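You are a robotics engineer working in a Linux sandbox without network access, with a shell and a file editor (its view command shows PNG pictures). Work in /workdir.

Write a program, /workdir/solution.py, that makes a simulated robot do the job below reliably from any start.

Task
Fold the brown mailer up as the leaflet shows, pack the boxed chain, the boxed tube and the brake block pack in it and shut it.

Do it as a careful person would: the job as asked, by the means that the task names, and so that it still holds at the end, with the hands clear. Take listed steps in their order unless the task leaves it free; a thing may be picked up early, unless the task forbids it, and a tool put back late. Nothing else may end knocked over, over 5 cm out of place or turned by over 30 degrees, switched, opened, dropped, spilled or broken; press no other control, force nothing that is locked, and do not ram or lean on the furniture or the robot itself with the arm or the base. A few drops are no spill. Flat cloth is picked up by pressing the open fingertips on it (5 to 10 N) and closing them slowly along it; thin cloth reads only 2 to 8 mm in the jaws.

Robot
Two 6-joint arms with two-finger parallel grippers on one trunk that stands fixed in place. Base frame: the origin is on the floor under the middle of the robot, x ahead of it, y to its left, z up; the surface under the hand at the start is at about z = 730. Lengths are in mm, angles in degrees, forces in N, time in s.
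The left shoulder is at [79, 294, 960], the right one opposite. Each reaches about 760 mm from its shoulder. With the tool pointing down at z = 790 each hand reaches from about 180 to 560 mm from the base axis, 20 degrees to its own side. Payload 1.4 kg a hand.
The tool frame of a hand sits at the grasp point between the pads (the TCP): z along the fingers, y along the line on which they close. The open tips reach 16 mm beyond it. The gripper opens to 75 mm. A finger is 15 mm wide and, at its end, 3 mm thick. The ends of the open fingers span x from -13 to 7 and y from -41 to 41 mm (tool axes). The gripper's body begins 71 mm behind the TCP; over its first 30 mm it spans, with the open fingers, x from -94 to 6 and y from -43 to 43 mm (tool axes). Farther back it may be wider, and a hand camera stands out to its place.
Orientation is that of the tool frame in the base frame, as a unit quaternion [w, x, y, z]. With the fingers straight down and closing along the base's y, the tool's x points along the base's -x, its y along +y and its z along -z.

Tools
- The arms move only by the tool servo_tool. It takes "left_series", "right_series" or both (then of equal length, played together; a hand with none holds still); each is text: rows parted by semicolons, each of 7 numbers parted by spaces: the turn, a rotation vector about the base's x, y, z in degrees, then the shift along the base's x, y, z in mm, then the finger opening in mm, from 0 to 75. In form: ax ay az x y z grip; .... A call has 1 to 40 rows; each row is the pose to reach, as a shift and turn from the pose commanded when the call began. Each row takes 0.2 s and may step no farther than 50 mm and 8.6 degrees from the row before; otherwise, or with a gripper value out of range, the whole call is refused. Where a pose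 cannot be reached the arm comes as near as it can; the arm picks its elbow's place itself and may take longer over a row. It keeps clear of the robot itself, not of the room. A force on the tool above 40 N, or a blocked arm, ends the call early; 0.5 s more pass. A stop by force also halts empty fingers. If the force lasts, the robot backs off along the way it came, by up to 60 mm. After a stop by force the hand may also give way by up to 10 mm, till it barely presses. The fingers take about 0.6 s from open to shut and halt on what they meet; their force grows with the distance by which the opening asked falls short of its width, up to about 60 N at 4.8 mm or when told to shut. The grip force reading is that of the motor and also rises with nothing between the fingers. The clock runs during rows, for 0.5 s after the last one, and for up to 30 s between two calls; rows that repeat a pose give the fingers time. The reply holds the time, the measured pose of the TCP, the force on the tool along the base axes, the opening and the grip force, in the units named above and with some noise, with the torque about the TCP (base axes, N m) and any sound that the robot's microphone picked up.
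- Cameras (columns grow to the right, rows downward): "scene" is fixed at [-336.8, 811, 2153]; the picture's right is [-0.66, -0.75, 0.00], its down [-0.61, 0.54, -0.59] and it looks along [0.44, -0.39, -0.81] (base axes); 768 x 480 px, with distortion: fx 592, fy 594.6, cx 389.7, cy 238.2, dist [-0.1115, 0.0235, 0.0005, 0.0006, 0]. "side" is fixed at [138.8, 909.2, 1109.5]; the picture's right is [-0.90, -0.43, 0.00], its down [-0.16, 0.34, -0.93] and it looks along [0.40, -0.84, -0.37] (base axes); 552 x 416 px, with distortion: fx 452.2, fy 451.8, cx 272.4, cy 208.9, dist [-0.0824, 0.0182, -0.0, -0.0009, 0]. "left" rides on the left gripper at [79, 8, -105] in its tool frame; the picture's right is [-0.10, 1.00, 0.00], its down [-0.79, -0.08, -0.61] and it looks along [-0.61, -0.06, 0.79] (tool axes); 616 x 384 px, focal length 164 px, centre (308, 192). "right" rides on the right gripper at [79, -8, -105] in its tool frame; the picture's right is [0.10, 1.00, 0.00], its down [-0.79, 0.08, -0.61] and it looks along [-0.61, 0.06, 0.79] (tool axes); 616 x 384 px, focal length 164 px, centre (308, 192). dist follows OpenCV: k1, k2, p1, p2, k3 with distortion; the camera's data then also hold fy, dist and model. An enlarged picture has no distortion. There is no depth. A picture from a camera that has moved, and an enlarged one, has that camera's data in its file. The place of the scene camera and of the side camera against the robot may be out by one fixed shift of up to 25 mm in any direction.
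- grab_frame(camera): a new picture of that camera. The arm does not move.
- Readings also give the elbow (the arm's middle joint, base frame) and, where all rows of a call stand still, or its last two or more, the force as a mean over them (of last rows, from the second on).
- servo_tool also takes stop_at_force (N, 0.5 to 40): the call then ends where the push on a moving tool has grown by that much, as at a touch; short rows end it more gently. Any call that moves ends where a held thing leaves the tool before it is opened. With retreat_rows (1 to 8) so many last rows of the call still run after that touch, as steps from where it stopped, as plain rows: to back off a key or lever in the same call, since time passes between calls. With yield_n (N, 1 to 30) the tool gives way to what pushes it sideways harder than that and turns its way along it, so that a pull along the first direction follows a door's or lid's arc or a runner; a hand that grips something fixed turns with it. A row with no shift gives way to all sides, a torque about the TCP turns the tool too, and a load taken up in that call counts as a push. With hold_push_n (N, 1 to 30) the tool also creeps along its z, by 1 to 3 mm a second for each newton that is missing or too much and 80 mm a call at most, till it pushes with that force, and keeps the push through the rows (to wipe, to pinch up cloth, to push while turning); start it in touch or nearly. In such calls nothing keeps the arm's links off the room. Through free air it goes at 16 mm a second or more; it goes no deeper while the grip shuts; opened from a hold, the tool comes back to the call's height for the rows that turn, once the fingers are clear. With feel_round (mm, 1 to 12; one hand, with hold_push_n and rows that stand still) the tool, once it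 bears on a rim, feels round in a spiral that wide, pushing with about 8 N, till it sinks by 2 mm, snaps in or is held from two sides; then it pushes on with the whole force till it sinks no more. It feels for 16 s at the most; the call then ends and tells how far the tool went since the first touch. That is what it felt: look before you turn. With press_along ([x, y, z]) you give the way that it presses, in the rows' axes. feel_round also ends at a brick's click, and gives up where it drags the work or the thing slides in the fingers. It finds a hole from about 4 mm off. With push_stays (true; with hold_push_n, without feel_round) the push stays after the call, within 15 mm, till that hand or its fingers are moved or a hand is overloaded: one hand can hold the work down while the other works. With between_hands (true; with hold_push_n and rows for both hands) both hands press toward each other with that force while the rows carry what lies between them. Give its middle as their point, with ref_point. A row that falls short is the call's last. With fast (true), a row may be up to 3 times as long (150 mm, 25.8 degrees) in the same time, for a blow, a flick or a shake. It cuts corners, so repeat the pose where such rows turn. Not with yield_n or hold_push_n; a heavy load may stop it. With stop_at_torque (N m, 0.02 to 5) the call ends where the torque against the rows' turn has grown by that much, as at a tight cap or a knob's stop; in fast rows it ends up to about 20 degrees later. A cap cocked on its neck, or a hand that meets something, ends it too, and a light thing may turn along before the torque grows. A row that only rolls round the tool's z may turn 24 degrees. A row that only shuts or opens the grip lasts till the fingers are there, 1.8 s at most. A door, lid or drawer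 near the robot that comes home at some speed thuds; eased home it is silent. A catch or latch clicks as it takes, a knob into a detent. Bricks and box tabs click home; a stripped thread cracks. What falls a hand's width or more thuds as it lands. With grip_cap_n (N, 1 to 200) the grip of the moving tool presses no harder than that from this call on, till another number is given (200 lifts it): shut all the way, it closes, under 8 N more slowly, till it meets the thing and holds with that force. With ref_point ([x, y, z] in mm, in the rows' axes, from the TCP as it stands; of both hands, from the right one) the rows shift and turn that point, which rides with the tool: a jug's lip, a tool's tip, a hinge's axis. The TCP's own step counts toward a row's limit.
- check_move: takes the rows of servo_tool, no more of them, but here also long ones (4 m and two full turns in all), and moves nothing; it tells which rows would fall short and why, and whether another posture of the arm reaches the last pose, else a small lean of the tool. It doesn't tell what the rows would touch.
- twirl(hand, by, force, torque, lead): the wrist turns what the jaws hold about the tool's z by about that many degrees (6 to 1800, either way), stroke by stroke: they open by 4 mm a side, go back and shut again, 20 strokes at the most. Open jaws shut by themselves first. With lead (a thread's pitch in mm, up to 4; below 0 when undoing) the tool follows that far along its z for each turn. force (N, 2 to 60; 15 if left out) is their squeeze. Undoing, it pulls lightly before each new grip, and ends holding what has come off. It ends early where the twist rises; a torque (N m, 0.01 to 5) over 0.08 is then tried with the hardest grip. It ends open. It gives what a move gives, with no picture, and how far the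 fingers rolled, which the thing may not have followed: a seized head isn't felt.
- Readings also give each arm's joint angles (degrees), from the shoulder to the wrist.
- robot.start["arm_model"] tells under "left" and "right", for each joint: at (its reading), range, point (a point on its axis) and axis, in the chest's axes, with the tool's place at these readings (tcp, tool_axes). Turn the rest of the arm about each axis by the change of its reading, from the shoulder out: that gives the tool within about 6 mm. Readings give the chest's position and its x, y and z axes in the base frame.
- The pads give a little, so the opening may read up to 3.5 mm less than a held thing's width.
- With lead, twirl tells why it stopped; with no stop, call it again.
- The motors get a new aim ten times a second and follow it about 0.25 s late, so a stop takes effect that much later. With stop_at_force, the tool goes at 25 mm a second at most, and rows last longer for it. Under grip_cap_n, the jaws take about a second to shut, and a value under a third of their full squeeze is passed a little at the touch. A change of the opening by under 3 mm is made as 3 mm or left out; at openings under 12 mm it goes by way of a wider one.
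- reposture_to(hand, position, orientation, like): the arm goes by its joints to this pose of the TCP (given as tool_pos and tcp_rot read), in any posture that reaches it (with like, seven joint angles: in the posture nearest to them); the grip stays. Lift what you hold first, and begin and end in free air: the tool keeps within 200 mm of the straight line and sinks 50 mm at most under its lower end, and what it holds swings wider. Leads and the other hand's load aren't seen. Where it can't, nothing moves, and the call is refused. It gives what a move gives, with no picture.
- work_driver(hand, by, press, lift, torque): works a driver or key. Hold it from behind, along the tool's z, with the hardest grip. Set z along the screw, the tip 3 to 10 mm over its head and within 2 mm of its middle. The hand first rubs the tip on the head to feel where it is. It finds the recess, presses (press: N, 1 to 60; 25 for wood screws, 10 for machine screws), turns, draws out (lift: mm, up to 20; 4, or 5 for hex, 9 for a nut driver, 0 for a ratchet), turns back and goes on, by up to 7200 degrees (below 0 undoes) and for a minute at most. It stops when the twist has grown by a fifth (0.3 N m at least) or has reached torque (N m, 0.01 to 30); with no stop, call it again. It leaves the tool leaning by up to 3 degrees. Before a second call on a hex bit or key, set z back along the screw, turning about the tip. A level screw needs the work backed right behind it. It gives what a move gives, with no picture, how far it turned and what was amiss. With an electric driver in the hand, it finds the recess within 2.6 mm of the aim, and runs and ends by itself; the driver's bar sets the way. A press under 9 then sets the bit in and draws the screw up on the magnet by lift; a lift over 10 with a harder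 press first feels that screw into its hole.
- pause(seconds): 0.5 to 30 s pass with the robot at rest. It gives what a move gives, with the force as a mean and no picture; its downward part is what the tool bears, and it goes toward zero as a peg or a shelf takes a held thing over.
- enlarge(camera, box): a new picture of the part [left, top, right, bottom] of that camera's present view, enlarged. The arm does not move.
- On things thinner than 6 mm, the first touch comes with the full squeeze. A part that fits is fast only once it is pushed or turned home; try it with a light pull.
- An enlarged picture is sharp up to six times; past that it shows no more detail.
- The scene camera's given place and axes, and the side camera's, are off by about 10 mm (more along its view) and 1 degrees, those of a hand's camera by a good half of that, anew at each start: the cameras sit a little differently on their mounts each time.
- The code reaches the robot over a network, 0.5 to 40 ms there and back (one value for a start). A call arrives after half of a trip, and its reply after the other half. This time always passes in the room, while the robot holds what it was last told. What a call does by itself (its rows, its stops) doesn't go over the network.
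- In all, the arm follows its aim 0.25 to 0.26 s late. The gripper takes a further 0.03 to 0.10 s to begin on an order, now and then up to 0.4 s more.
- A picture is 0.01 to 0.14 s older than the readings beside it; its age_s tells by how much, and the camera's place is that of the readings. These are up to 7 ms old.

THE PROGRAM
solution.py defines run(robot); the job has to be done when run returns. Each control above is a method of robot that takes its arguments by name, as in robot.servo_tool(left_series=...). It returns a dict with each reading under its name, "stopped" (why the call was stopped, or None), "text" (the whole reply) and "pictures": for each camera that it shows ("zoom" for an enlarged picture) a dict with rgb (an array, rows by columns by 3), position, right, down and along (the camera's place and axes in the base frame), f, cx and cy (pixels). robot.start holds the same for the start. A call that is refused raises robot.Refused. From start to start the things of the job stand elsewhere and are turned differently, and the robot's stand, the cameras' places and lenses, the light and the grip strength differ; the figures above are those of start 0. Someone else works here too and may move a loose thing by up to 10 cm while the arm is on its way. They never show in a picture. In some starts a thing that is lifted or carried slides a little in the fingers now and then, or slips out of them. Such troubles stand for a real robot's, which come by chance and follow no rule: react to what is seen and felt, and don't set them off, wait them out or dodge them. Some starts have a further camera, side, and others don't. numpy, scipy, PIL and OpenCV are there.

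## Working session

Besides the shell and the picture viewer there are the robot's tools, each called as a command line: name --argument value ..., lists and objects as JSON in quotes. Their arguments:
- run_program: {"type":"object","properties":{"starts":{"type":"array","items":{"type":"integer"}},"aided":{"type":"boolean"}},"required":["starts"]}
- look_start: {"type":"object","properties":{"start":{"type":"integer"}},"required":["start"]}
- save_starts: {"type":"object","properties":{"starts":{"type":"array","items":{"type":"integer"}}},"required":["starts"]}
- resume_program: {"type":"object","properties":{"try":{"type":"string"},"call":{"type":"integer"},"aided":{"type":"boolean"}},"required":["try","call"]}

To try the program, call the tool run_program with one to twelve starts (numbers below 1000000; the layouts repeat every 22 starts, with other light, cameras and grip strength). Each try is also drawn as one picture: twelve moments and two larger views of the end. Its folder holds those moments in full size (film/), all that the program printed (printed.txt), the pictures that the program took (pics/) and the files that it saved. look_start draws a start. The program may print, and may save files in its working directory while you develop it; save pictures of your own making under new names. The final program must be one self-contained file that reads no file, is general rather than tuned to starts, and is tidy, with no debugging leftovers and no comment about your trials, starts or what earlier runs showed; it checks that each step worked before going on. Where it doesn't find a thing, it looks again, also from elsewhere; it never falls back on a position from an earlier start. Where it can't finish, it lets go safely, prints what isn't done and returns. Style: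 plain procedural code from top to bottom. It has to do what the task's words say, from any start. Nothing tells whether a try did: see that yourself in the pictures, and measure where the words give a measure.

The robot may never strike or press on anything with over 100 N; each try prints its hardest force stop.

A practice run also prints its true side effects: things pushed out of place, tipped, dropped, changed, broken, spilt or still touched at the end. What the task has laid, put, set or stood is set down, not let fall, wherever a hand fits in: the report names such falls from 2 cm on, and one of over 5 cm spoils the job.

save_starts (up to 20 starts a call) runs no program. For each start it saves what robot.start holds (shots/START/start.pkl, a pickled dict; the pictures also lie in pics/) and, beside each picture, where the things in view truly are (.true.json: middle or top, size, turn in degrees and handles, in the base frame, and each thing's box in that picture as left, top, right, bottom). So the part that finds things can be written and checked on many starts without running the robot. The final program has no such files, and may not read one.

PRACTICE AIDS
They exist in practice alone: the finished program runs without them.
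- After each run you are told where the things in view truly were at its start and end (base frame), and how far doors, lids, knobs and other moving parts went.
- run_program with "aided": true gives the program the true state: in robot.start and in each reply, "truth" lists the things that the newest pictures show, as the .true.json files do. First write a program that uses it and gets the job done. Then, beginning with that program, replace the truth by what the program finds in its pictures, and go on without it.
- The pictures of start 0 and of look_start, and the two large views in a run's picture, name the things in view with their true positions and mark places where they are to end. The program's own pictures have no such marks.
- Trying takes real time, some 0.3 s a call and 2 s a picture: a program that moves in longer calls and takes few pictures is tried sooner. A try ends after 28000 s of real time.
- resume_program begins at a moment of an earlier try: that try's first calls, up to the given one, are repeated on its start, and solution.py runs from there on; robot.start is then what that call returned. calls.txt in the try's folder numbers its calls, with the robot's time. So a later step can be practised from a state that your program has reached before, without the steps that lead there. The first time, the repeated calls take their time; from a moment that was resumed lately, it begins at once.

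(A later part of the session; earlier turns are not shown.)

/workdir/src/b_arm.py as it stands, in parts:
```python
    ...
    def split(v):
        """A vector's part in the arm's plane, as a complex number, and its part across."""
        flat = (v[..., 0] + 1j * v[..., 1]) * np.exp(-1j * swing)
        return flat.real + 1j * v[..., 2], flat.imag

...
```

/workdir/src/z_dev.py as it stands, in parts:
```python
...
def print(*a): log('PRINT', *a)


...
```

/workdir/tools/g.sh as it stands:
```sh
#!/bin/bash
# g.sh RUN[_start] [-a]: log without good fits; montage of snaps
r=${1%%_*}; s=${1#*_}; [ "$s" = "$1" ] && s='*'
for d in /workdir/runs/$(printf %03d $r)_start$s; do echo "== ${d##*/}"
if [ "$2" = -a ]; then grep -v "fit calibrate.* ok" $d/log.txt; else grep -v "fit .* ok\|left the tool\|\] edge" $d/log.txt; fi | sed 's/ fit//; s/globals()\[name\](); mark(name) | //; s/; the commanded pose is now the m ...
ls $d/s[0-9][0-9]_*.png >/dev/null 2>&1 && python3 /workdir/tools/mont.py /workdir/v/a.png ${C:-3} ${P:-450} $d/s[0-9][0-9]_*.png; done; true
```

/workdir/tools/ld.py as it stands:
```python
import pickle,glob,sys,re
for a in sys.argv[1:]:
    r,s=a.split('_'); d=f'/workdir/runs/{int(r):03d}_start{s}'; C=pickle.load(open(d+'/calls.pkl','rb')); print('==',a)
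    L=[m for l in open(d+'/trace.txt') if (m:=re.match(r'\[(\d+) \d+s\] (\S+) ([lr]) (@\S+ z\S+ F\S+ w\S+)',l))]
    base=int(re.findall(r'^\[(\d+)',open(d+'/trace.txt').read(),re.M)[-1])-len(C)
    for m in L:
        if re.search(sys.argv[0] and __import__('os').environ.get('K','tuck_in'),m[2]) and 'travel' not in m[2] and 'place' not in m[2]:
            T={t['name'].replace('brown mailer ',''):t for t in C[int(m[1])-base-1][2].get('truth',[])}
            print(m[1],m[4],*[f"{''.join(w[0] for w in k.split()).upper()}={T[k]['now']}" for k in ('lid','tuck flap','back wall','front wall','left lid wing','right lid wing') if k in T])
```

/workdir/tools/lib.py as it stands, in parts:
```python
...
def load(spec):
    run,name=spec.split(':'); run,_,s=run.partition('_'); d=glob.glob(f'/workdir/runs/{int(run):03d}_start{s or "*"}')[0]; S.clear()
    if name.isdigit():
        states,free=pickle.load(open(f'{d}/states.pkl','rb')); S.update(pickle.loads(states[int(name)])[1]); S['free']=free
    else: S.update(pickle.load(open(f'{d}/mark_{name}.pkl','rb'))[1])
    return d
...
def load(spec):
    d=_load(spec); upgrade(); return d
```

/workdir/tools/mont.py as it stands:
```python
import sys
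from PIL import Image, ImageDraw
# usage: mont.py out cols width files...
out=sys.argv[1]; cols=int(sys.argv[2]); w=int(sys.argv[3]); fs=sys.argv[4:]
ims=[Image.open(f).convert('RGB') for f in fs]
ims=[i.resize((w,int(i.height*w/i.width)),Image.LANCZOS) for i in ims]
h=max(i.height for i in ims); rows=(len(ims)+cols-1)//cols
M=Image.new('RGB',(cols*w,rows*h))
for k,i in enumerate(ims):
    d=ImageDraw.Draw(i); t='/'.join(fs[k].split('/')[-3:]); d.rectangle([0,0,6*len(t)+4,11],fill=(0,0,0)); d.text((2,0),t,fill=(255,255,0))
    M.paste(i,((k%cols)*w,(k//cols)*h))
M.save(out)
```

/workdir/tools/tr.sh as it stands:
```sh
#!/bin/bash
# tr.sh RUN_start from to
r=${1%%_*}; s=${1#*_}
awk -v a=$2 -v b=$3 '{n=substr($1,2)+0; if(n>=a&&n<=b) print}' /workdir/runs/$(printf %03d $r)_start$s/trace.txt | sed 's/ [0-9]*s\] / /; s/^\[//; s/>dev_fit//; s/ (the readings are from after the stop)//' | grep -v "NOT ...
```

```bash
cd /workdir; for s in 47 49 56 51 52; do W=170 tools/g.sh 91_$s | grep "==\|spot.* in\|FAIL" | awk '/spot/{a[$4]=$0; next} {print} END{for(k in a) print a[k]}'; done
```

```text
== 091_start47
[611 1474s] FAIL raise RuntimeError("the lid does not stay shut") | RuntimeError: the lid does not stay shut
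[417 863s] spot chain in-1,7 err-8,5,0,-0 true-1,3
[417 863s] spot pack in-56,10 err-8,6,0,-2 true-56,6
[417 863s] spot tube in57,6 err-7,4,0,-1 true56,1
== 091_start49
[597 1350s] FAIL raise RuntimeError("the lid does not stay shut") | RuntimeError: the lid does not stay shut
[416 791s] spot chain in4,5 err12,1,0,0 true3,4
[416 791s] spot pack in60,6 err13,1,0,1 true59,4
[416 791s] spot tube in-52,4 err10,1,0,1 true-52,3
== 091_start56
[571 1271s] look l FAILED 23/75:-0.17 23/75:-0.16 err1,-12,-2 LID=88 TF=90 !LID88/54 !TF90/65
[573 1274s] look l FAILED 32/71:-0.03 34/73:-0.02 err1,-12,-2 !LID88/54 !TF90/65
[575 1276s] look l FAILED 28/72:-0.09 26/70:-0.11 err1,-12,-2 !LID88/54 !TF90/65
[577 1279s] look l FAILED 29/69:-0.07 26/65:-0.09 err1,-12,-2 !LID88/54 !TF90/65
[579 1282s] look l FAILED 32/65:-0.00 32/65:-0.00 err1,-12,-2 !LID88/54 !TF90/65
[581 1285s] look l FAILED 23/75:-0.17 21/73:-0.18 err1,-12,-2 !LID88/54 !TF90/65
[592 1335s] look l FAILED 23/75:-0.16 21/72:-0.17 err2,-11,-1 LID=88 TF=90 !LID88/54 !TF90/65
[594 1337s] look l FAILED 30/69:-0.06 30/69:-0.06 err2,-11,-1 !LID88/54 !TF90/65
[596 1340s] look l FAILED 29/72:-0.07 26/70:-0.11 err2,-11,-1 !LID88/54 !TF90/65
[607 1390s] look l FAILED 23/73:-0.16 23/73:-0.16 err2,-10,-3 LID=88 !LID88/54 !TF90/65
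[609 1392s] look l FAILED 33/69:-0.02 35/72:0.00 err2,-10,-3 !LID88/54 !TF90/65
[611 1395s] look l FAILED 27/71:-0.10 26/70:-0.11 err2,-10,-3 !LID88/54 !TF90/65
[613 1397s] look l FAILED 28/57:-0.00 28/57:-0.00 err2,-10,-3 !LID88/54 !TF90/65
[615 1400s] look l FAILED 29/70:-0.07 28/69:-0.08 err2,-10,-3 !LID88/54 !TF90/65
[617 1402s] look l FAILED 21/73:-0.18 24/75:-0.16 err2,-10,-3 !LID88/54 !TF90/65
[619 1404s] look l FAILED 30/61:-0.01 27/58:-0.02 err2,-10,-3 !LID88/54 !TF90/65
[619 1404s] FAIL picture = look(LEFT, FROM_FRONT, {"lid": (-3, 95 if pressed else 60)}) | raise RuntimeError("the mailer is not to be seen") | RuntimeError: the mailer is
[418 838s] spot chain in-1,8 err11,-8,0,-3 true-2,3
[418 838s] spot pack in-57,8 err11,-8,0,-3 true-57,6
[418 838s] spot tube in57,7 err8,-11,0,-2 true55,5
== 091_start51
[458 872s] spot chain in-1,15 err4,17,0,2 true-1,3
[458 872s] spot pack in-57,8 err-7,11,0,1 true-57,8
[458 872s] spot tube in57,9 err2,14,0,1 true56,0
== 091_start52
[503 934s] spot chain in-1,14 err-1,12,0,1 true-1,4
[503 934s] spot pack in-57,7 err-9,6,0,1 true-58,6
[503 934s] spot tube in57,7 err-3,10,0,1 true56,1
```

```bash
cd /workdir; tools/tr.sh 91_56 560 570 | cut -c1-220; tools/tr.sh 91_47 538 546| cut -c1-220;  tools/tr.sh 91_51 577 584| cut -c1-220; K='tuck_in|press_lid|bend_lid' python3 tools/ld.py 91_49 | head -14
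```

```text
560 shut_lid>bend_lid l @15,-24,212 z0,21 F-2,1,-3 w74.9 g0 LID=36 TF=79
561 look>travel l @0,-44,186 z0,5 F0,-8,-2 w0.0 g36
562 fit look l ok 39/53:0.21 err6,-14,-2 LID=36
562 fit look l ok 50/71:0.20 err5,-14,-2 LID=38 TF=72 !TF72/79
563 tuck_in>travel l @15,-40,152 z0,9 F0,6,0 w74.9 g0
564 tuck_in>place l @13,-24,126 z0,10 F1,0,3 w74.9 g0 TF=80
565 tuck_in>place l @15,-24,122 z0,10 F0,-1,1 w74.9 g0
566 tuck_in>go_through l @15,-44,72 z1,35 F2,-5,6 w39.8 g3 M430,159,-112 FW=91 LID=77 RLW=89 TF=88
567 tuck_in>go_through l @15,-57,63 z0,4 F-1,-5,13 w68.9 g0 LID=86 TF=56
568 press_lid>wait l @15,-57,63 z0,4 F0,-5,12 w69.1 g0 TF=51
569 tuck_in>press_lid l @15,-55,121 z0,4 F0,0,-4 w69.1 g0 LID=54 TF=65
570 look>travel l @0,-43,185 z0,5 F1,-8,-2 w0.0 g38
538 look>travel l @-1,-42,183 z0,6 F-2,4,2 w0.0 g43
539 fit look l ok 43/57:0.23 err-11,-1,0 LID=36
539 fit look l ok 60/79:0.26 err-11,-1,0 LID=39 TF=77 !TF77/82
540 tuck_in>travel l @13,-38,150 z0,8 F-1,6,0 w75.0 g0
541 tuck_in>place l @12,-24,123 z0,9 F-1,-1,4 w75.0 g0 LID=38 TF=87
542 tuck_in>place l @15,-24,120 z0,10 F-2,7,-1 w75.0 g0 TF=84
543 tuck_in>go_through l @16,-38,71 z0,35 F0,-1,7 w39.5 g0 FW=91 LID=74 TF=110
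544 tuck_in>go_through l @14,-53,59 z0,4 F0,0,5 w68.9 g1 FW=89 LID=89 TF=91
545 tuck_in>press_lid l @14,-53,55 z0,4 F-1,3,6 w68.9 g1 LID=91 TF=88
546 tuck_in>press_lid l @13,-54,55 z0,4 F0,0,9 w68.9 g0
577 look>travel l @1,-45,184 z0,5 F-1,-8,-1 w0.0 g41
578 fit look l ok 40/54:0.22 err-6,8,1 LID=36
578 fit look l ok 53/71:0.24 err-6,8,1 TF=74 !TF74/80
579 tuck_in>travel l @15,-35,155 z0,9 F-2,6,0 w75.0 g0
580 tuck_in>place l @14,-20,125 z0,10 F1,-7,0 w75.0 g0
581 tuck_in>place l @15,-17,126 z0,10 F0,-5,0 w75.0 g0
582 STOPPED go_through>keep stopped in row 34 (left hand): the held thing left the tool; the commanded pose is now the measured one
582 tuck_in>go_through l @17,-38,84 z0,29 F0,-1,1 w39.5 g1 BW=90 FW=91 LID=69 TF=105
583 tuck_in>go_through l @15,-57,60 z0,5 F0,-2,5 w69.2 g0 BW=91 FW=89 LID=88 TF=91
584 tuck_in>press_lid l @16,-56,58 z0,5 F-1,0,5 w69.2 g0 LID=90 TF=89
== 91_49
518 @15,-66,90 z0,19 F1,-2,5 w75.0 L=61.6 TF=82.6 FW=89.5 LLW=90.6 RLW=88.3
519 @15,-66,90 z0,19 F1,0,4 w75.0 L=61.7 TF=82.6 FW=89.5 LLW=90.6 RLW=88.3
520 @17,-28,134 z0,20 F0,-5,-1 w74.7 L=34.4 TF=83.0 BW=91.0 FW=89.5 LLW=90.6 RLW=88.3
521 @16,-25,211 z0,21 F0,1,-2 w74.7 L=32.5 TF=81.0 BW=91.0 FW=89.5 LLW=90.6 RLW=88.3
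527 @15,-39,74 z0,36 F1,-2,8 w39.4 L=73.9 TF=107.8 BW=91.2 FW=90.7 LLW=90.6 RLW=88.6
528 @14,-56,61 z0,5 F0,-1,5 w70.7 L=88.2 TF=91.4 BW=91.3 FW=89.1 LLW=90.6 RLW=88.9
529 @14,-56,57 z0,5 F-1,3,4 w70.7 L=90.7 TF=88.9 BW=91.3 FW=89.1 LLW=90.6 RLW=89.0
530 @15,-55,56 z0,5 F-2,2,9 w70.7 L=91.1 TF=88.5 BW=91.3 FW=89.1 LLW=90.6 RLW=89.0
531 @15,-55,56 z0,5 F0,-1,13 w70.7 L=91.2 TF=88.4 BW=91.2 FW=89.2 LLW=90.6 RLW=89.0
532 @15,-55,56 z0,5 F-1,-2,13 w70.7 L=91.5 TF=88.1 BW=90.9 FW=89.4 LLW=90.6 RLW=89.0
533 @15,-53,111 z0,5 F0,0,-3 w70.7 L=82.9 TF=95.9 FW=89.4 LLW=90.6 RLW=89.0
539 @14,-61,59 z0,3 F1,-2,3 w69.1 L=90.8 TF=88.8 FW=89.4 LLW=90.6 RLW=89.0
540 @15,-61,58 z0,3 F-1,2,7 w68.8 L=91.3 TF=88.2 FW=89.4 LLW=90.6 RLW=89.0
```

```bash
cd /workdir; cat > tools/ld2.py <<'EOF'
import pickle,glob,sys,re
for d in sorted(sum((glob.glob('/workdir/runs/'+a) for a in sys.argv[1:]),[])):
    try: C=pickle.load(open(d+'/calls.pkl','rb')); txt=open(d+'/trace.txt').read()
    except Exception: continue
    L=[m for l in txt.splitlines() if (m:=re.match(r'\[(\d+) \d+s\] (\S+) ([lr]) (@\S+ z\S+ F\S+ w\S+)',l))]
    base=int(re.findall(r'^\[(\d+)',txt,re.M)[-1])-len(C)
    def tr(n):
        T={t['name'].replace('brown mailer ',''):t for t in C[n-base-1][2].get('truth',[])}
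        return {''.join(w[0] for w in k.split()).upper():T[k]['now'] for k in ('lid','tuck flap','back wall','front wall','left lid wing','right lid wing') if k in T}
    f=lambda t,ks:' '.join(f"{k}={t[k]}" for k in ks.split() if k in t)
    k=0; first=None
    for i,m in enumerate(L):
        if 'tuck_in>travel' in m[2]: first=int(m[1])
        if first and 'wait' in m[2]:
            n=int(m[1]); k+=1
            if k<4: print(d.split('/')[-1],'before',f(tr(first),'L TF LLW RLW FW BW'),'| pressed',f(tr(n),'L TF'),m[4].split()[2],'| after',f(tr(n+1),'L TF FW BW LLW RLW'), '|',f(tr(min(n+2,base+len(C))),'L'))
            first=None
EOF
python3 tools/ld2.py '08[7-9]_*' '09*'
```

```text
087_start3 before L=36.9 TF=88.4 LLW=88.3 RLW=89.6 FW=89.4 BW=91.2 | pressed L=89.4 TF=90.3 F1,0,5 | after L=77.6 TF=99.4 FW=89.1 LLW=89.0 RLW=89.6 | L=77.6
087_start3 before L=77.6 TF=99.4 LLW=89.0 RLW=89.6 FW=89.1 | pressed L=90.9 TF=88.8 F0,3,2 | after L=90.9 TF=88.8 FW=89.4 LLW=89.0 RLW=89.6 | L=90.9
088_start11 before L=38.0 TF=90.1 LLW=90.8 RLW=90.1 FW=89.5 BW=91.2 | pressed L=91.5 TF=89.4 F0,-6,12 | after L=78.4 TF=98.9 FW=89.4 LLW=90.8 RLW=90.1 | L=78.4
088_start11 before L=78.4 TF=98.9 LLW=90.8 RLW=90.1 FW=89.4 | pressed L=91.5 TF=89.5 F-2,-2,16 | after L=90.3 TF=89.5 FW=89.6 LLW=90.8 RLW=90.1 | L=90.1
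088_start2 before L=35.1 TF=90.2 LLW=92.5 RLW=91.0 FW=89.4 BW=91.0 | pressed L=91.2 TF=89.3 F-2,1,12 | after L=91.1 TF=89.3 FW=89.3 LLW=92.5 RLW=91.0 | L=91.1
089_start22 before L=31.0 TF=89.6 LLW=92.5 RLW=88.3 FW=89.5 BW=90.9 | pressed L=91.3 TF=90.9 F-2,1,15 | after L=72.5 TF=101.8 FW=89.4 LLW=92.5 RLW=89.0 | L=72.5
089_start22 before L=72.5 TF=101.8 LLW=92.5 RLW=89.0 FW=89.4 | pressed L=91.5 TF=90.7 F-1,-4,17 | after L=72.7 TF=101.6 FW=89.4 LLW=92.5 RLW=89.0 | L=72.7
089_start22 before L=72.7 TF=101.6 LLW=92.5 RLW=89.0 FW=89.4 | pressed L=91.3 TF=91.0 F-1,-5,13 | after L=90.4 TF=91.0 FW=89.4 LLW=92.5 RLW=89.0 | L=90.4
089_start26 before L=39.6 TF=91.0 LLW=93.4 RLW=89.7 FW=89.5 BW=91.2 | pressed L=91.5 TF=90.2 F-1,-1,13 | after L=74.5 TF=100.9 FW=89.4 LLW=93.4 RLW=89.7 | L=74.5
089_start26 before L=74.5 TF=100.9 LLW=93.4 RLW=89.7 FW=89.4 | pressed L=91.5 TF=90.5 F-3,-5,14 | after L=76.9 TF=99.7 FW=89.5 LLW=93.4 RLW=89.7 | L=76.9
089_start26 before L=76.9 TF=99.7 LLW=93.4 RLW=89.7 FW=89.5 | pressed L=91.5 TF=90.7 F-2,-1,13 | after L=88.9 TF=90.7 FW=89.6 LLW=93.4 RLW=89.7 | L=88.9
090_start36 before L=37.3 TF=82.1 LLW=92.2 RLW=89.0 FW=89.5 BW=91.1 | pressed L=91.1 TF=88.5 F-1,-4,13 | after L=91.0 TF=88.6 FW=89.2 LLW=92.2 RLW=89.0 | L=91.0
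091_start47 before L=36.8 TF=82.2 LLW=94.2 RLW=91.1 FW=90.0 BW=91.0 | pressed L=91.4 TF=88.2 F0,-2,14 | after L=82.9 TF=95.9 FW=89.4 BW=90.9 LLW=94.2 RLW=91.1 | L=82.9
091_start47 before L=82.9 TF=95.9 LLW=94.2 RLW=91.1 FW=89.4 | pressed L=91.5 TF=88.1 F0,-4,13 | after L=82.8 TF=95.9 FW=89.4 LLW=94.2 RLW=91.1 | L=82.8
091_start47 before L=82.8 TF=95.9 LLW=94.2 RLW=91.1 FW=89.4 | pressed L=91.5 TF=88.1 F-1,0,14 | after L=82.9 TF=95.9 FW=89.4 LLW=94.2 RLW=91.1 | L=82.9
091_start49 before L=32.5 TF=81.0 LLW=90.6 RLW=88.3 FW=89.5 BW=91.0 | pressed L=91.5 TF=88.1 F-1,-2,13 | after L=82.9 TF=95.9 FW=89.4 LLW=90.6 RLW=89.0 | L=82.9
091_start49 before L=82.9 TF=95.9 LLW=90.6 RLW=89.0 FW=89.4 | pressed L=91.5 TF=88.1 F-1,-1,10 | after L=83.1 TF=95.7 FW=89.4 LLW=90.6 RLW=89.0 | L=83.1
091_start49 before L=83.1 TF=95.7 LLW=90.6 RLW=89.0 FW=89.4 | pressed L=91.5 TF=88.1 F0,-3,13 | after L=83.1 TF=95.7 FW=89.4 LLW=90.6 RLW=89.0 | L=83.1
091_start51 before L=32.8 TF=80.2 LLW=91.9 RLW=88.8 FW=89.5 BW=91.0 | pressed L=91.2 TF=88.4 F0,-2,12 | after L=91.0 TF=88.6 FW=89.2 LLW=91.9 RLW=89.0 | L=91.0
091_start52 before L=23.8 TF=79.1 LLW=88.2 RLW=88.0 FW=89.5 BW=90.9 | pressed L=91.3 TF=88.3 F0,-5,14 | after L=90.6 TF=89.0 FW=89.4 BW=91.0 LLW=89.0 RLW=89.0 | L=90.6
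091_start56 before L=35.9 TF=79.4 LLW=89.9 RLW=88.4 FW=89.4 BW=91.1 | pressed L=86.4 TF=51.4 F0,-5,12 | after L=53.9 TF=65.3 FW=90.9 LLW=89.9 RLW=88.9 | L=53.9
091_start56 before L=53.9 TF=65.4 LLW=89.9 RLW=88.9 FW=90.8 BW=91.2 | pressed L=86.3 TF=52.9 F0,-2,11 | after L=53.9 TF=65.3 FW=90.9 LLW=89.9 RLW=88.9 | L=53.9
091_start56 before L=53.9 TF=65.3 LLW=89.9 RLW=88.9 FW=90.9 | pressed L=86.3 TF=52.0 F-1,-2,12 | after L=53.9 TF=65.3 FW=90.9 LLW=89.9 RLW=88.9 | L=53.9
```

```bash
cd /workdir; tools/tr.sh 91_61 268 300 | cut -c1-150; echo; tools/tr.sh 91_20 308 340| cut -c1-150; grep -n "squeeze_tuck>travel" runs/091_start56/trace.txt | head -3
```

```text
268 stand_walls>clamp_ears l @-95,7,8 z0,44 F0,-4,16 w2.0 g60
269 stand_walls>release r @96,21,38 z-1,47 F-1,2,1 w2.0 g60
270 stand_walls>release r @96,20,38 z-1,47 F2,-6,0 w20.0 g0
271 stand_walls>release r @96,-24,75 z-2,46 F-3,7,-1 w20.0 g0
272 stand_walls l @-95,7,8 z0,44 F1,-2,15 w2.0 g60
273 stand_walls>glance r @82,-30,127 z0,28 F0,1,2 w40.0 g0 BW=87 FW=87
274 fit glance r ok 84/113:0.26 err-10,6,1 FW=88
274 MARK stand_walls real 800 M440,171,-64 BW=87 FW=87 LBE=91 LFE=91 LIW=1 LOW=30 LWT=1 RBE=88 RFE=89
275 roll_side>wrap_side r @225,-23,52 z0,18 F2,-11,2 w0.0 g46
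276 roll_side>wrap_side r @110,-19,100 z0,29 F3,-8,3 w52.8 g0 RBE=90 RFE=90 RIW=12 ROW=90 RWT=17
277 roll_side>wrap_side r @77,-19,40 z0,29 F0,-2,6 w46.8 g0 RIW=25 ROW=89 RWT=98
278 roll_side>wrap_side r @92,-19,17 z0,29 F0,-1,9 w13.6 g12 M440,172,-63 RIW=104 ROW=90 RWT=70
279 STOPPED wrap_side>keep stopped in row 1 (left hand): the force on the tool passed its limit at 40 N; the commanded pose is now the measured one
279 roll_side>wrap_side r @93,-17,18 z0,29 F5,-11,1 w8.4 g40 M441,173,-64 FW=86 LBE=92 LFE=92 RIW=111 RWT=69
280 roll_side>wrap_side l @-95,10,10 z-1,45 F0,-1,5 w2.0 g60
281 join_walls>roll_side r @92,-17,19 z0,29 F4,-9,4 w26.4 g0 RBE=89 RFE=89 RIW=93 ROW=89 RWT=72
282 roll_side>place r @92,-10,38 z0,28 F2,-6,2 w26.0 g0 M443,172,-63 LBE=91 LFE=91 RIW=82 ROW=88 RWT=70
283 roll_side>place r @93,-10,37 z0,28 F-1,1,4 w26.0 g0 M442,172,-63
284 join_walls>roll_side r @95,-10,37 z0,28 F2,-7,2 w13.6 g12 LBE=90 RBE=90 RFE=90 RIW=97 ROW=90 RWT=73
285 join_walls>roll_side r @95,-8,27 z0,28 F1,-5,20 w14.0 g12 LFE=90 RIW=99 RWT=72
286 join_walls>roll_side r @94,-9,17 z0,28 F1,0,3 w26.0 g0 M443,172,-63 RBE=89 RFE=89 RIW=90 ROW=89 RWT=76
287 roll_side>place r @93,-10,31 z0,28 F-2,5,-4 w26.0 g0 RIW=87 ROW=88 RWT=73
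288 roll_side>place r @93,-10,37 z0,28 F0,-2,-3 w26.0 g0 RIW=83 RWT=71
289 join_walls>roll_side r @96,-11,37 z0,28 F-4,11,0 w14.0 g10 RBE=90 RFE=90 RIW=96 ROW=90 RWT=74
290 join_walls>roll_side r @94,-12,30 z0,28 F1,-7,25 w13.6 g17 RIW=99 RWT=72
291 join_walls>roll_side r @94,-11,16 z0,28 F2,-6,4 w26.4 g0 RBE=89 RFE=89 RIW=89 ROW=89 RWT=78
292 roll_side>place r @93,-22,32 z0,28 F-4,10,-2 w26.4 g0 M443,171,-63 RIW=84 ROW=88 RWT=73
293 roll_side>place r @93,-22,36 z-1,28 F-5,10,-3 w26.4 g0 RIW=83 RWT=72
294 join_walls>roll_side r @96,-22,37 z0,28 F-4,9,0 w13.6 g14 RBE=90 RFE=90 RIW=99 ROW=90
295 join_walls>roll_side r @96,-22,28 z0,28 F1,-5,23 w13.6 g16 M443,172,-62
296 join_walls>roll_side r @94,-23,16 z0,28 F2,-5,3 w26.4 g0 M444,172,-62 RBE=89 RFE=89 RIW=90 ROW=89 RWT=77
297 roll_side>place r @95,-1,35 z0,27 F2,-7,1 w25.6 g1 M449,173,-60,t1 LBE=89 LFE=88 RIW=84 ROW=88 RWT=72
298 roll_side>place r @95,0,35 z0,27 F4,-12,1 w25.6 g1
299 join_walls>roll_side r @96,0,35 z0,28 F-2,5,1 w14.8 g13 M449,175,-60 RBE=90 RFE=90 RIW=95 ROW=90 RWT=75
300 join_walls>roll_side r @94,0,28 z0,27 F3,-12,21 w15.2 g14 M448,175,-59 RWT=74

308 stand_walls>clamp_ears l @-89,2,8 z1,43 F5,-1,13 w2.4 g53
309 stand_walls>release r @95,20,40 z1,38 F0,-2,2 w2.0 g53 LFE=97
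310 stand_walls>release r @95,21,41 z1,38 F2,-9,2 w20.0 g0
311 stand_walls>release r @92,-13,85 z0,38 F-3,6,-2 w20.0 g0 M422,141,-68 FW=84
312 stand_walls l @-87,1,8 z2,43 F0,0,14 w2.4 g53
313 stand_walls>glance r @80,-27,127 z0,28 F0,2,2 w40.0 g0 M423,141,-68 BW=83
314 fit glance r ok 88/116:0.27 err-4,8,1 FW=85 BW=84 LOW=25 !LFE89/97 !LBE93/98
314 MARK stand_walls real 887 M423,141,-68 BW=83 FW=84 LBE=98 LFE=97 LOW=28 LWT=1 RBE=91 RFE=90
315 roll_side>wrap_side r @224,-22,54 z0,18 F0,1,3 w0.0 g41
316 roll_side>wrap_side r @113,-20,100 z1,28 F3,-4,2 w52.8 g0 M423,141,-67 RFE=91 RIW=10 ROW=90 RWT=14
317 roll_side>wrap_side r @79,-18,39 z0,29 F0,-1,5 w46.0 g0 M423,142,-67 RBE=92 RFE=90 RIW=44 ROW=89 RWT=84
318 roll_side>wrap_side r @94,-16,18 z0,29 F-1,1,12 w13.2 g10 RFE=92 RIW=105 ROW=90 RWT=70
319 roll_side>wrap_side r @95,-16,18 z0,29 F3,-10,11 w8.4 g36 M423,143,-67 RBE=90 RFE=90 RIW=111 RWT=69
320 join_walls>roll_side r @93,-18,13 z0,29 F-1,2,2 w25.6 g0 M423,142,-67 RIW=101 RWT=67
321 roll_side>place r @92,-9,34 z-1,28 F-2,-1,-3 w25.6 g0 RBE=89 RFE=89 RIW=94 ROW=88 RWT=64
322 roll_side>place r @93,-10,36 z-1,28 F-5,10,-3 w25.6 g1 LFE=96 RWT=63
323 join_walls>roll_side r @96,-10,38 z0,28 F1,-3,-1 w8.8 g12 M423,142,-67,t1 RBE=90 RFE=90 RIW=112 ROW=90 RWT=68
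324 join_walls>roll_side r @96,-7,25 z0,29 F1,-5,15 w9.2 g10 M423,143,-67 LFE=97
325 join_walls>roll_side r @95,-8,17 z0,28 F2,-7,3 w26.4 g0 RBE=89 RFE=89 RIW=102 ROW=89 RWT=66
326 roll_side>place r @92,-7,34 z-1,28 F0,0,-3 w26.4 g0 RIW=95 ROW=88 RWT=63
327 roll_side>place r @93,-10,38 z-1,28 F-5,9,-3 w26.4 g1 RIW=94 RWT=62
328 join_walls>roll_side r @97,-11,38 z0,28 F-3,8,0 w8.8 g29 M423,142,-67 LFE=96 RBE=90 RFE=90 RIW=112 ROW=90 RWT=68
329 join_walls>roll_side r @97,-12,31 z0,28 F1,-9,31 w8.8 g29 M424,143,-67 LFE=97
330 join_walls>roll_side r @95,-10,18 z0,28 F0,-1,3 w25.6 g0 RBE=89 RFE=89 RIW=101 ROW=89 RWT=67
331 roll_side>place r @92,-17,36 z-1,29 F-1,2,-2 w25.6 g0 RIW=93 ROW=88 RWT=63
332 roll_side>place r @93,-19,37 z-1,29 F-4,8,-3 w25.6 g1
333 join_walls>roll_side r @96,-21,37 z0,28 F-3,9,0 w8.8 g32 M423,143,-67 LFE=96 RBE=90 RFE=90 RIW=112 ROW=90 RWT=68
334 join_walls>roll_side r @97,-22,31 z0,28 F1,-9,29 w8.8 g32 M424,143,-66 LFE=97
335 join_walls>roll_side r @94,-21,17 z0,28 F2,-8,3 w25.6 g0 RBE=89 RFE=89 RIW=101 ROW=89 RWT=67
336 roll_side>place r @91,4,38 z-1,28 F1,-6,2 w25.6 g0 RIW=93 ROW=88 RWT=60
337 roll_side>place r @93,3,37 z-1,28 F-3,3,2 w25.6 g1 RIW=95 ROW=89 RWT=62
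338 join_walls>roll_side r @96,3,35 z0,28 F2,-9,0 w10.0 g11 LFE=96 RBE=90 RFE=90 RIW=114 ROW=90 RWT=63
339 join_walls>roll_side r @96,2,29 z0,28 F3,-13,24 w8.4 g28 RIW=116 RWT=64
340 join_walls>roll_side r @94,3,19 z0,28 F0,0,4 w25.6 g0 RBE=89 RIW=105 ROW=89 RWT=62
584:[548 1170s] squeeze_tuck>travel l @25,51,237 z0,11 F3,-10,-4 w48.5 g0
```

```bash
cd /workdir; cat > tools/rl.py <<'EOF'
import pickle,glob,sys,re
for d in sorted(sum((glob.glob('/workdir/runs/'+a) for a in sys.argv[1:]),[])):
    try: C=pickle.load(open(d+'/calls.pkl','rb')); txt=open(d+'/trace.txt').read()
    except Exception: continue
    L=[m for l in txt.splitlines() if (m:=re.match(r'\[(\d+) \d+s\] (\S+) ([lr]) @(\S+) z\S+ F(\S+) w(\S+) g(\S+)',l))]
    base=int(re.findall(r'^\[(\d+)',txt,re.M)[-1])-len(C)
    for h,side in (('r','right'),('l','left')):
        out=[]; k=0
        for m in L:
            if m[3]==h and re.search('>wrap_side|>roll_side|>seat',m[2]):
                r=C[int(m[1])-base-1][2]; T={t['name'].replace('brown mailer ',''):t.get('now') for t in r.get('truth',[])}
                k+=1
                if h=='l' and float(m[6])<3 and k==1 and float(m[6])>1: k=0; continue
                if k<4: continue
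                g=lambda n:f"{T[n]:.0f}" if n in T else '?'
                if k==4: out.append(f"{m[1]} FW{g('front wall')} BW{g('back wall')}")
                out.append(f"z{m[4].split(',')[2]} w{float(m[6]):.0f} F{m[5].split(',')[2]} {g(side+' wall top')}/{g(side+' inner wall')}"+('*'*str(r.get('heard')).count('click'))+('!' if r.get('stopped') and 'force' in r['stopped'] else ''))
        if out: print(d.split('/')[-1][:3]+d.split('start')[-1].rjust(4),h,' | '.join(out[:int(__import__('os').environ.get('N',9))]), f'({len(out)-1})')
EOF
python3 tools/rl.py '091*' '090*' '089*'
```

```text
089   1 r 304 FW80 BW? | z18 w14 F16 56/116 | z17 w9 F16 58/122 | z10 w26 F3 46/117 | z36 w10 F0 52/123 | z21 w10 F9 58/121 | z18 w26 F3 52/114 | z36 w9 F0 56/122 | z27 w8 F23 59/121 (15)
089  22 r 277 FW91 BW? | z19 w15 F22 73/98 | z19 w9 F17 76/104 | z8 w26 F4 79/101 | z35 w9 F0 80/100** | z29 w9 F26 80/100 | z16 w26 F2 81/99 (6)
089  22 l 297 FW89 BW? | z6 w12 F9 80/100** | z6 w9 F5 81/100 | z6 w26 F13 81/100 (3)
089  26 r 251 FW90 BW? | z18 w15 F22 73/98 | z17 w9 F20 74/106 | z8 w26 F4 78/101 | z36 w9 F0 80/100 | z29 w9 F30 80/100** | z16 w26 F2 80/99 | z5 w9 F4 81/100 | z5 w9 F-1 81/100 (8)
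089  26 l 271 FW90 BW? | z8 w12 F-1 70/109 | z8 w9 F0 70/110 | z8 w26 F-1 70/109 | z37 w9 F0 69/111 | z33 w9 F13 86/94**! | z30 w26 F2 85/94 (6)
089  27 r 264 FW88 BW? | z10 w9 F1 72/108 | z9 w9 F0 80/101 | z9 w26 F0 80/99 | z35 w9 F0 81/100** | z29 w9 F26 81/100 | z15 w26 F2 81/98 (6)
089  27 l 285 FW87 BW? | z5 w14 F4 80/100 | z5 w9 F6 81/100** | z5 w26 F8 81/98 (3)
089  29 r 264 FW91 BW? | z16 w9 F7 74/107 | z15 w9 F14 75/105 | z10 w26 F2 78/102 | z34 w9 F0 79/101 | z28 w9 F26 80/101** | z16 w26 F2 80/100 | z10 w9 F4 80/100 (7)
089  29 l 284 FW91 BW? | z9 w12 F3 69/108 | z9 w9 F2 69/111 | z9 w26 F4 70/109 | z36 w9 F1 75/105 | z20 w9 F31 81/100** | z14 w26 F4 81/99 (6)
089  30 r 285 FW88 BW? | z9 w11 F3 65/113 | z9 w9 F5 66/114 | z9 w26 F2 61/108 | z37 w9 F0 58/121 | z29 w8 F26 60/120 | z18 w26 F3 56/110 | z37 w8 F1 57/122 | z30 w9 F28 60/120 (15)
089  34 r 306 FW79 BW? | z20 w14 F21 54/118 | z19 w9 F18 57/122 | z10 w26 F3 46/118 | z38 w11 F0 52/123 | z20 w9 F8 58/121 | z15 w26 F1 51/117 | z37 w10 F-1 55/122 | z30 w8 F26 60/120 (15)
089  36 r 274 FW91 BW? | z19 w15 F21 73/98 | z19 w9 F19 75/105 | z11 w26 F4 78/101 | z35 w9 F0 80/100** | z28 w9 F24 80/100 | z15 w26 F2 80/99 | z8 w9 F4 81/99 (7)
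089  36 l 294 FW91 BW? | z17 w16 F20 74/97! (1)
090   1 r 289 FW88 BW? | z19 w15 F16 72/100 | z18 w9 F16 76/104 | z12 w26 F3 78/101 | z39 w9 F1 81/100** | z30 w9 F30 81/99 | z16 w26 F2 81/98 (6)
090   1 l 309 FW88 BW? | z10 w12 F0 1/1 | z10 w6 F-1 1/1 | z10 w26 F1 1/1 | z36 w2 F0 1/1 | z18 w3 F15 1/1 | z15 w26 F3 1/1 | z37 w2 F-1 1/1 | z20 w3 F22 1/1 (15)
090  25 r 303 FW90 BW? | z19 w13 F11 51/123 | z18 w9 F10 56/123 | z14 w26 F3 52/116 | z37 w16 F0 44/122 | z20 w10 F8 56/122 | z18 w26 F3 51/116 | z37 w12 F0 49/123 | z22 w8 F14 58/121 (15)
090  30 r 311 FW91 BW? | z13 w13 F3 70/107 | z13 w9 F3 69/111 | z13 w26 F2 65/104 | z37 w8 F0 64/116 | z24 w9 F14 64/115 | z18 w26 F3 61/106 | z37 w8 F-1 62/118 | z31 w8 F29 62/118 (15)
090  31 r 277 FW90 BW? | z21 w17 F18 79/89 | z21 w9 F15 70/110 | z14 w26 F2 78/101 | z34 w9 F1 80/101 | z24 w10 F16 81/100** | z15 w25 F2 81/99 | z7 w9 F4 81/99 (7)
090  31 l 297 FW90 BW? | z14 w10 F4 69/109 | z15 w9 F1 69/111 | z15 w26 F4 72/98 | z36 w13 F0 73/99 | z17 w13 F13 70/105 | z17 w26 F3 73/95 | z37 w13 F1 72/101 | z17 w9 F10 75/106 (12)
090  36 r 274 FW91 BW? | z18 w13 F11 70/105 | z17 w9 F11 70/110 | z13 w26 F3 69/109 | z34 w9 F0 70/110 | z23 w10 F14 80/100** | z17 w26 F3 80/99 (6)
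090  36 l 294 FW91 BW? | z13 w9 F14 69/111 | z12 w9 F7 70/110 | z10 w26 F2 70/109 | z36 w9 F0 69/111 | z20 w9 F25 82/99** | z15 w26 F2 81/98 (6)
090  39 r 264 FW89 BW? | z20 w16 F17 74/96 | z20 w9 F15 71/110 | z12 w26 F3 70/109 | z35 w9 F-1 71/109 | z29 w9 F29 72/108 | z16 w26 F4 75/104 | z36 w9 F0 76/104 | z28 w9 F25 80/100** (10)
090  39 l 289 FW88 BW? | z9 w11 F0 1/1 | z8 w6 F-1 1/1 | z9 w26 F-2 1/1 | z37 w2 F0 1/1 | z17 w3 F17 1/1 | z14 w26 F2 1/1 | z37 w2 F0 1/1 | z17 w3 F20 1/1 (15)
090  40 r 277 FW84 BW? | z21 w12 F3 69/106 | z21 w9 F2 74/106 | z21 w26 F2 74/105 | z35 w9 F3 76/105 | z29 w9 F29 80/100** | z14 w26 F2 80/99 | z8 w9 F4 80/100 | z8 w9 F2 80/100 (8)
090  40 l 298 FW87 BW? | z15 w13 F1 1/1 | z15 w7 F0 1/1 | z14 w26 F-2 1/1 | z35 w2 F1 1/1 | z17 w3 F28 1/1 | z14 w26 F1 1/1 | z36 w2 F0 1/1 | z22 w2 F19 1/1! (15)
090  41 r 272 FW89 BW? | z20 w15 F18 73/99 | z20 w9 F13 73/108 | z13 w26 F3 73/106 | z34 w9 F0 76/104 | z26 w10 F22 80/100** | z16 w26 F3 80/99 (6)
091  20 r 318 FW84 BW? | z18 w13 F12 70/105 | z18 w8 F11 69/111 | z13 w26 F2 67/101 | z38 w9 F-1 68/112 | z25 w9 F15 68/112 | z17 w26 F3 66/102 | z38 w9 F0 68/112 | z31 w9 F31 68/112 (24)
091  45 r 334 FW83 BW? | z17 w12 F2 70/107 | z17 w9 F3 69/111 | z17 w26 F1 69/101 | z36 w9 F0 69/111 | z20 w9 F12 78/102 | z15 w26 F3 77/102 | z35 w9 F0 77/104 | z23 w9 F17 78/102 (18)
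091  47 r 305 FW90 BW? | z21 w16 F18 75/95 | z21 w9 F15 74/106 | z12 w26 F2 78/101 | z38 w9 F1 81/100** | z31 w9 F28 81/99 | z16 w26 F2 81/98 (6)
091  47 l 325 FW88 BW? | z14 w15 F29 71/102 | z14 w9 F29 69/111 | z8 w26 F4 75/95 | z36 w12 F-1 72/100 | z14 w11 F9 69/109 | z13 w26 F4 73/97 | z37 w12 F0 71/103 | z15 w11 F16 69/109 (12)
091  49 r 295 FW88 BW? | z20 w17 F19 76/93 | z20 w9 F18 71/109 | z11 w26 F3 78/101 | z35 w9 F1 80/101 | z28 w10 F26 80/100** | z15 w26 F3 80/99 | z8 w9 F3 81/100 (7)
091  49 l 315 FW87 BW? | z17 w16 F28 73/98 | z15 w9 F28 70/110 | z10 w26 F3 70/109 | z37 w9 F0 69/111 | z32 w9 F10 89/92**! | z30 w26 F1 88/92 (6)
091  50 r 265 FW87 BW? | z14 w12 F-4 79/100! | z14 w27 F-3 79/100 | z37 w9 F0 80/100** | z26 w10 F16 80/100 | z20 w26 F3 80/99 (5)
091  51 r 344 FW90 BW? | z14 w11 F0 70/109 | z14 w9 F3 69/111 | z14 w26 F3 72/98 | z39 w13 F0 72/100 | z23 w14 F14 71/103 | z17 w26 F4 73/95 | z36 w14 F0 73/98 | z20 w9 F9 79/101 (13)
091  51 l 375 FW88 BW? | z11 w11 F2 69/108 | z11 w8 F0 72/108 | z11 w26 F2 70/109 | z35 w9 F-1 71/109 | z22 w9 F35 81/99** | z14 w26 F2 81/98 (6)
091  52 r 389 FW87 BW? | z10 w12 F0 70/109 | z10 w9 F0 70/110 | z11 w26 F2 70/99 | z37 w13 F0 72/101 | z28 w13 F19 71/101 | z17 w26 F3 74/92 | z36 w12 F0 70/104 | z26 w13 F18 70/104 (13)
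091  52 l 420 FW87 BW? | z9 w12 F1 69/109 | z9 w8 F-1 70/110 | z9 w26 F2 70/109 | z37 w9 F0 70/110 | z21 w9 F29 83/98** | z15 w26 F2 82/97 (6)
091  56 r 327 FW87 BW? | z20 w15 F16 73/98 | z20 w9 F15 70/111 | z12 w26 F2 70/109 | z37 w9 F1 69/111 | z29 w9 F26 80/100** | z16 w26 F3 80/99 | z8 w9 F5 80/100 (7)
091  56 l 347 FW87 BW? | z11 w13 F0 69/109 | z11 w9 F1 70/110 | z11 w26 F-1 70/109 | z37 w9 F0 69/111 | z23 w9 F35 85/96** | z15 w26 F3 84/95 (6)
091  61 r 278 FW87 BW? | z17 w14 F9 70/104 | z18 w8 F1 69/111! | z19 w26 F4 72/93 | z37 w14 F2 73/97 | z27 w14 F20 72/99 | z17 w26 F3 76/90 | z37 w14 F0 74/96 | z30 w14 F25 72/99 (24)
091  62 r 290 FW85 BW? | z13 w12 F0 81/98** | z13 w9 F1 81/99 | z13 w26 F-1 81/98 (3)
091  63 r 274 FW87 BW? | z21 w16 F17 73/98 | z20 w9 F17 72/108 | z11 w26 F3 77/102 | z36 w9 F0 79/101 | z26 w9 F24 80/100** | z17 w26 F3 80/99 (6)
```

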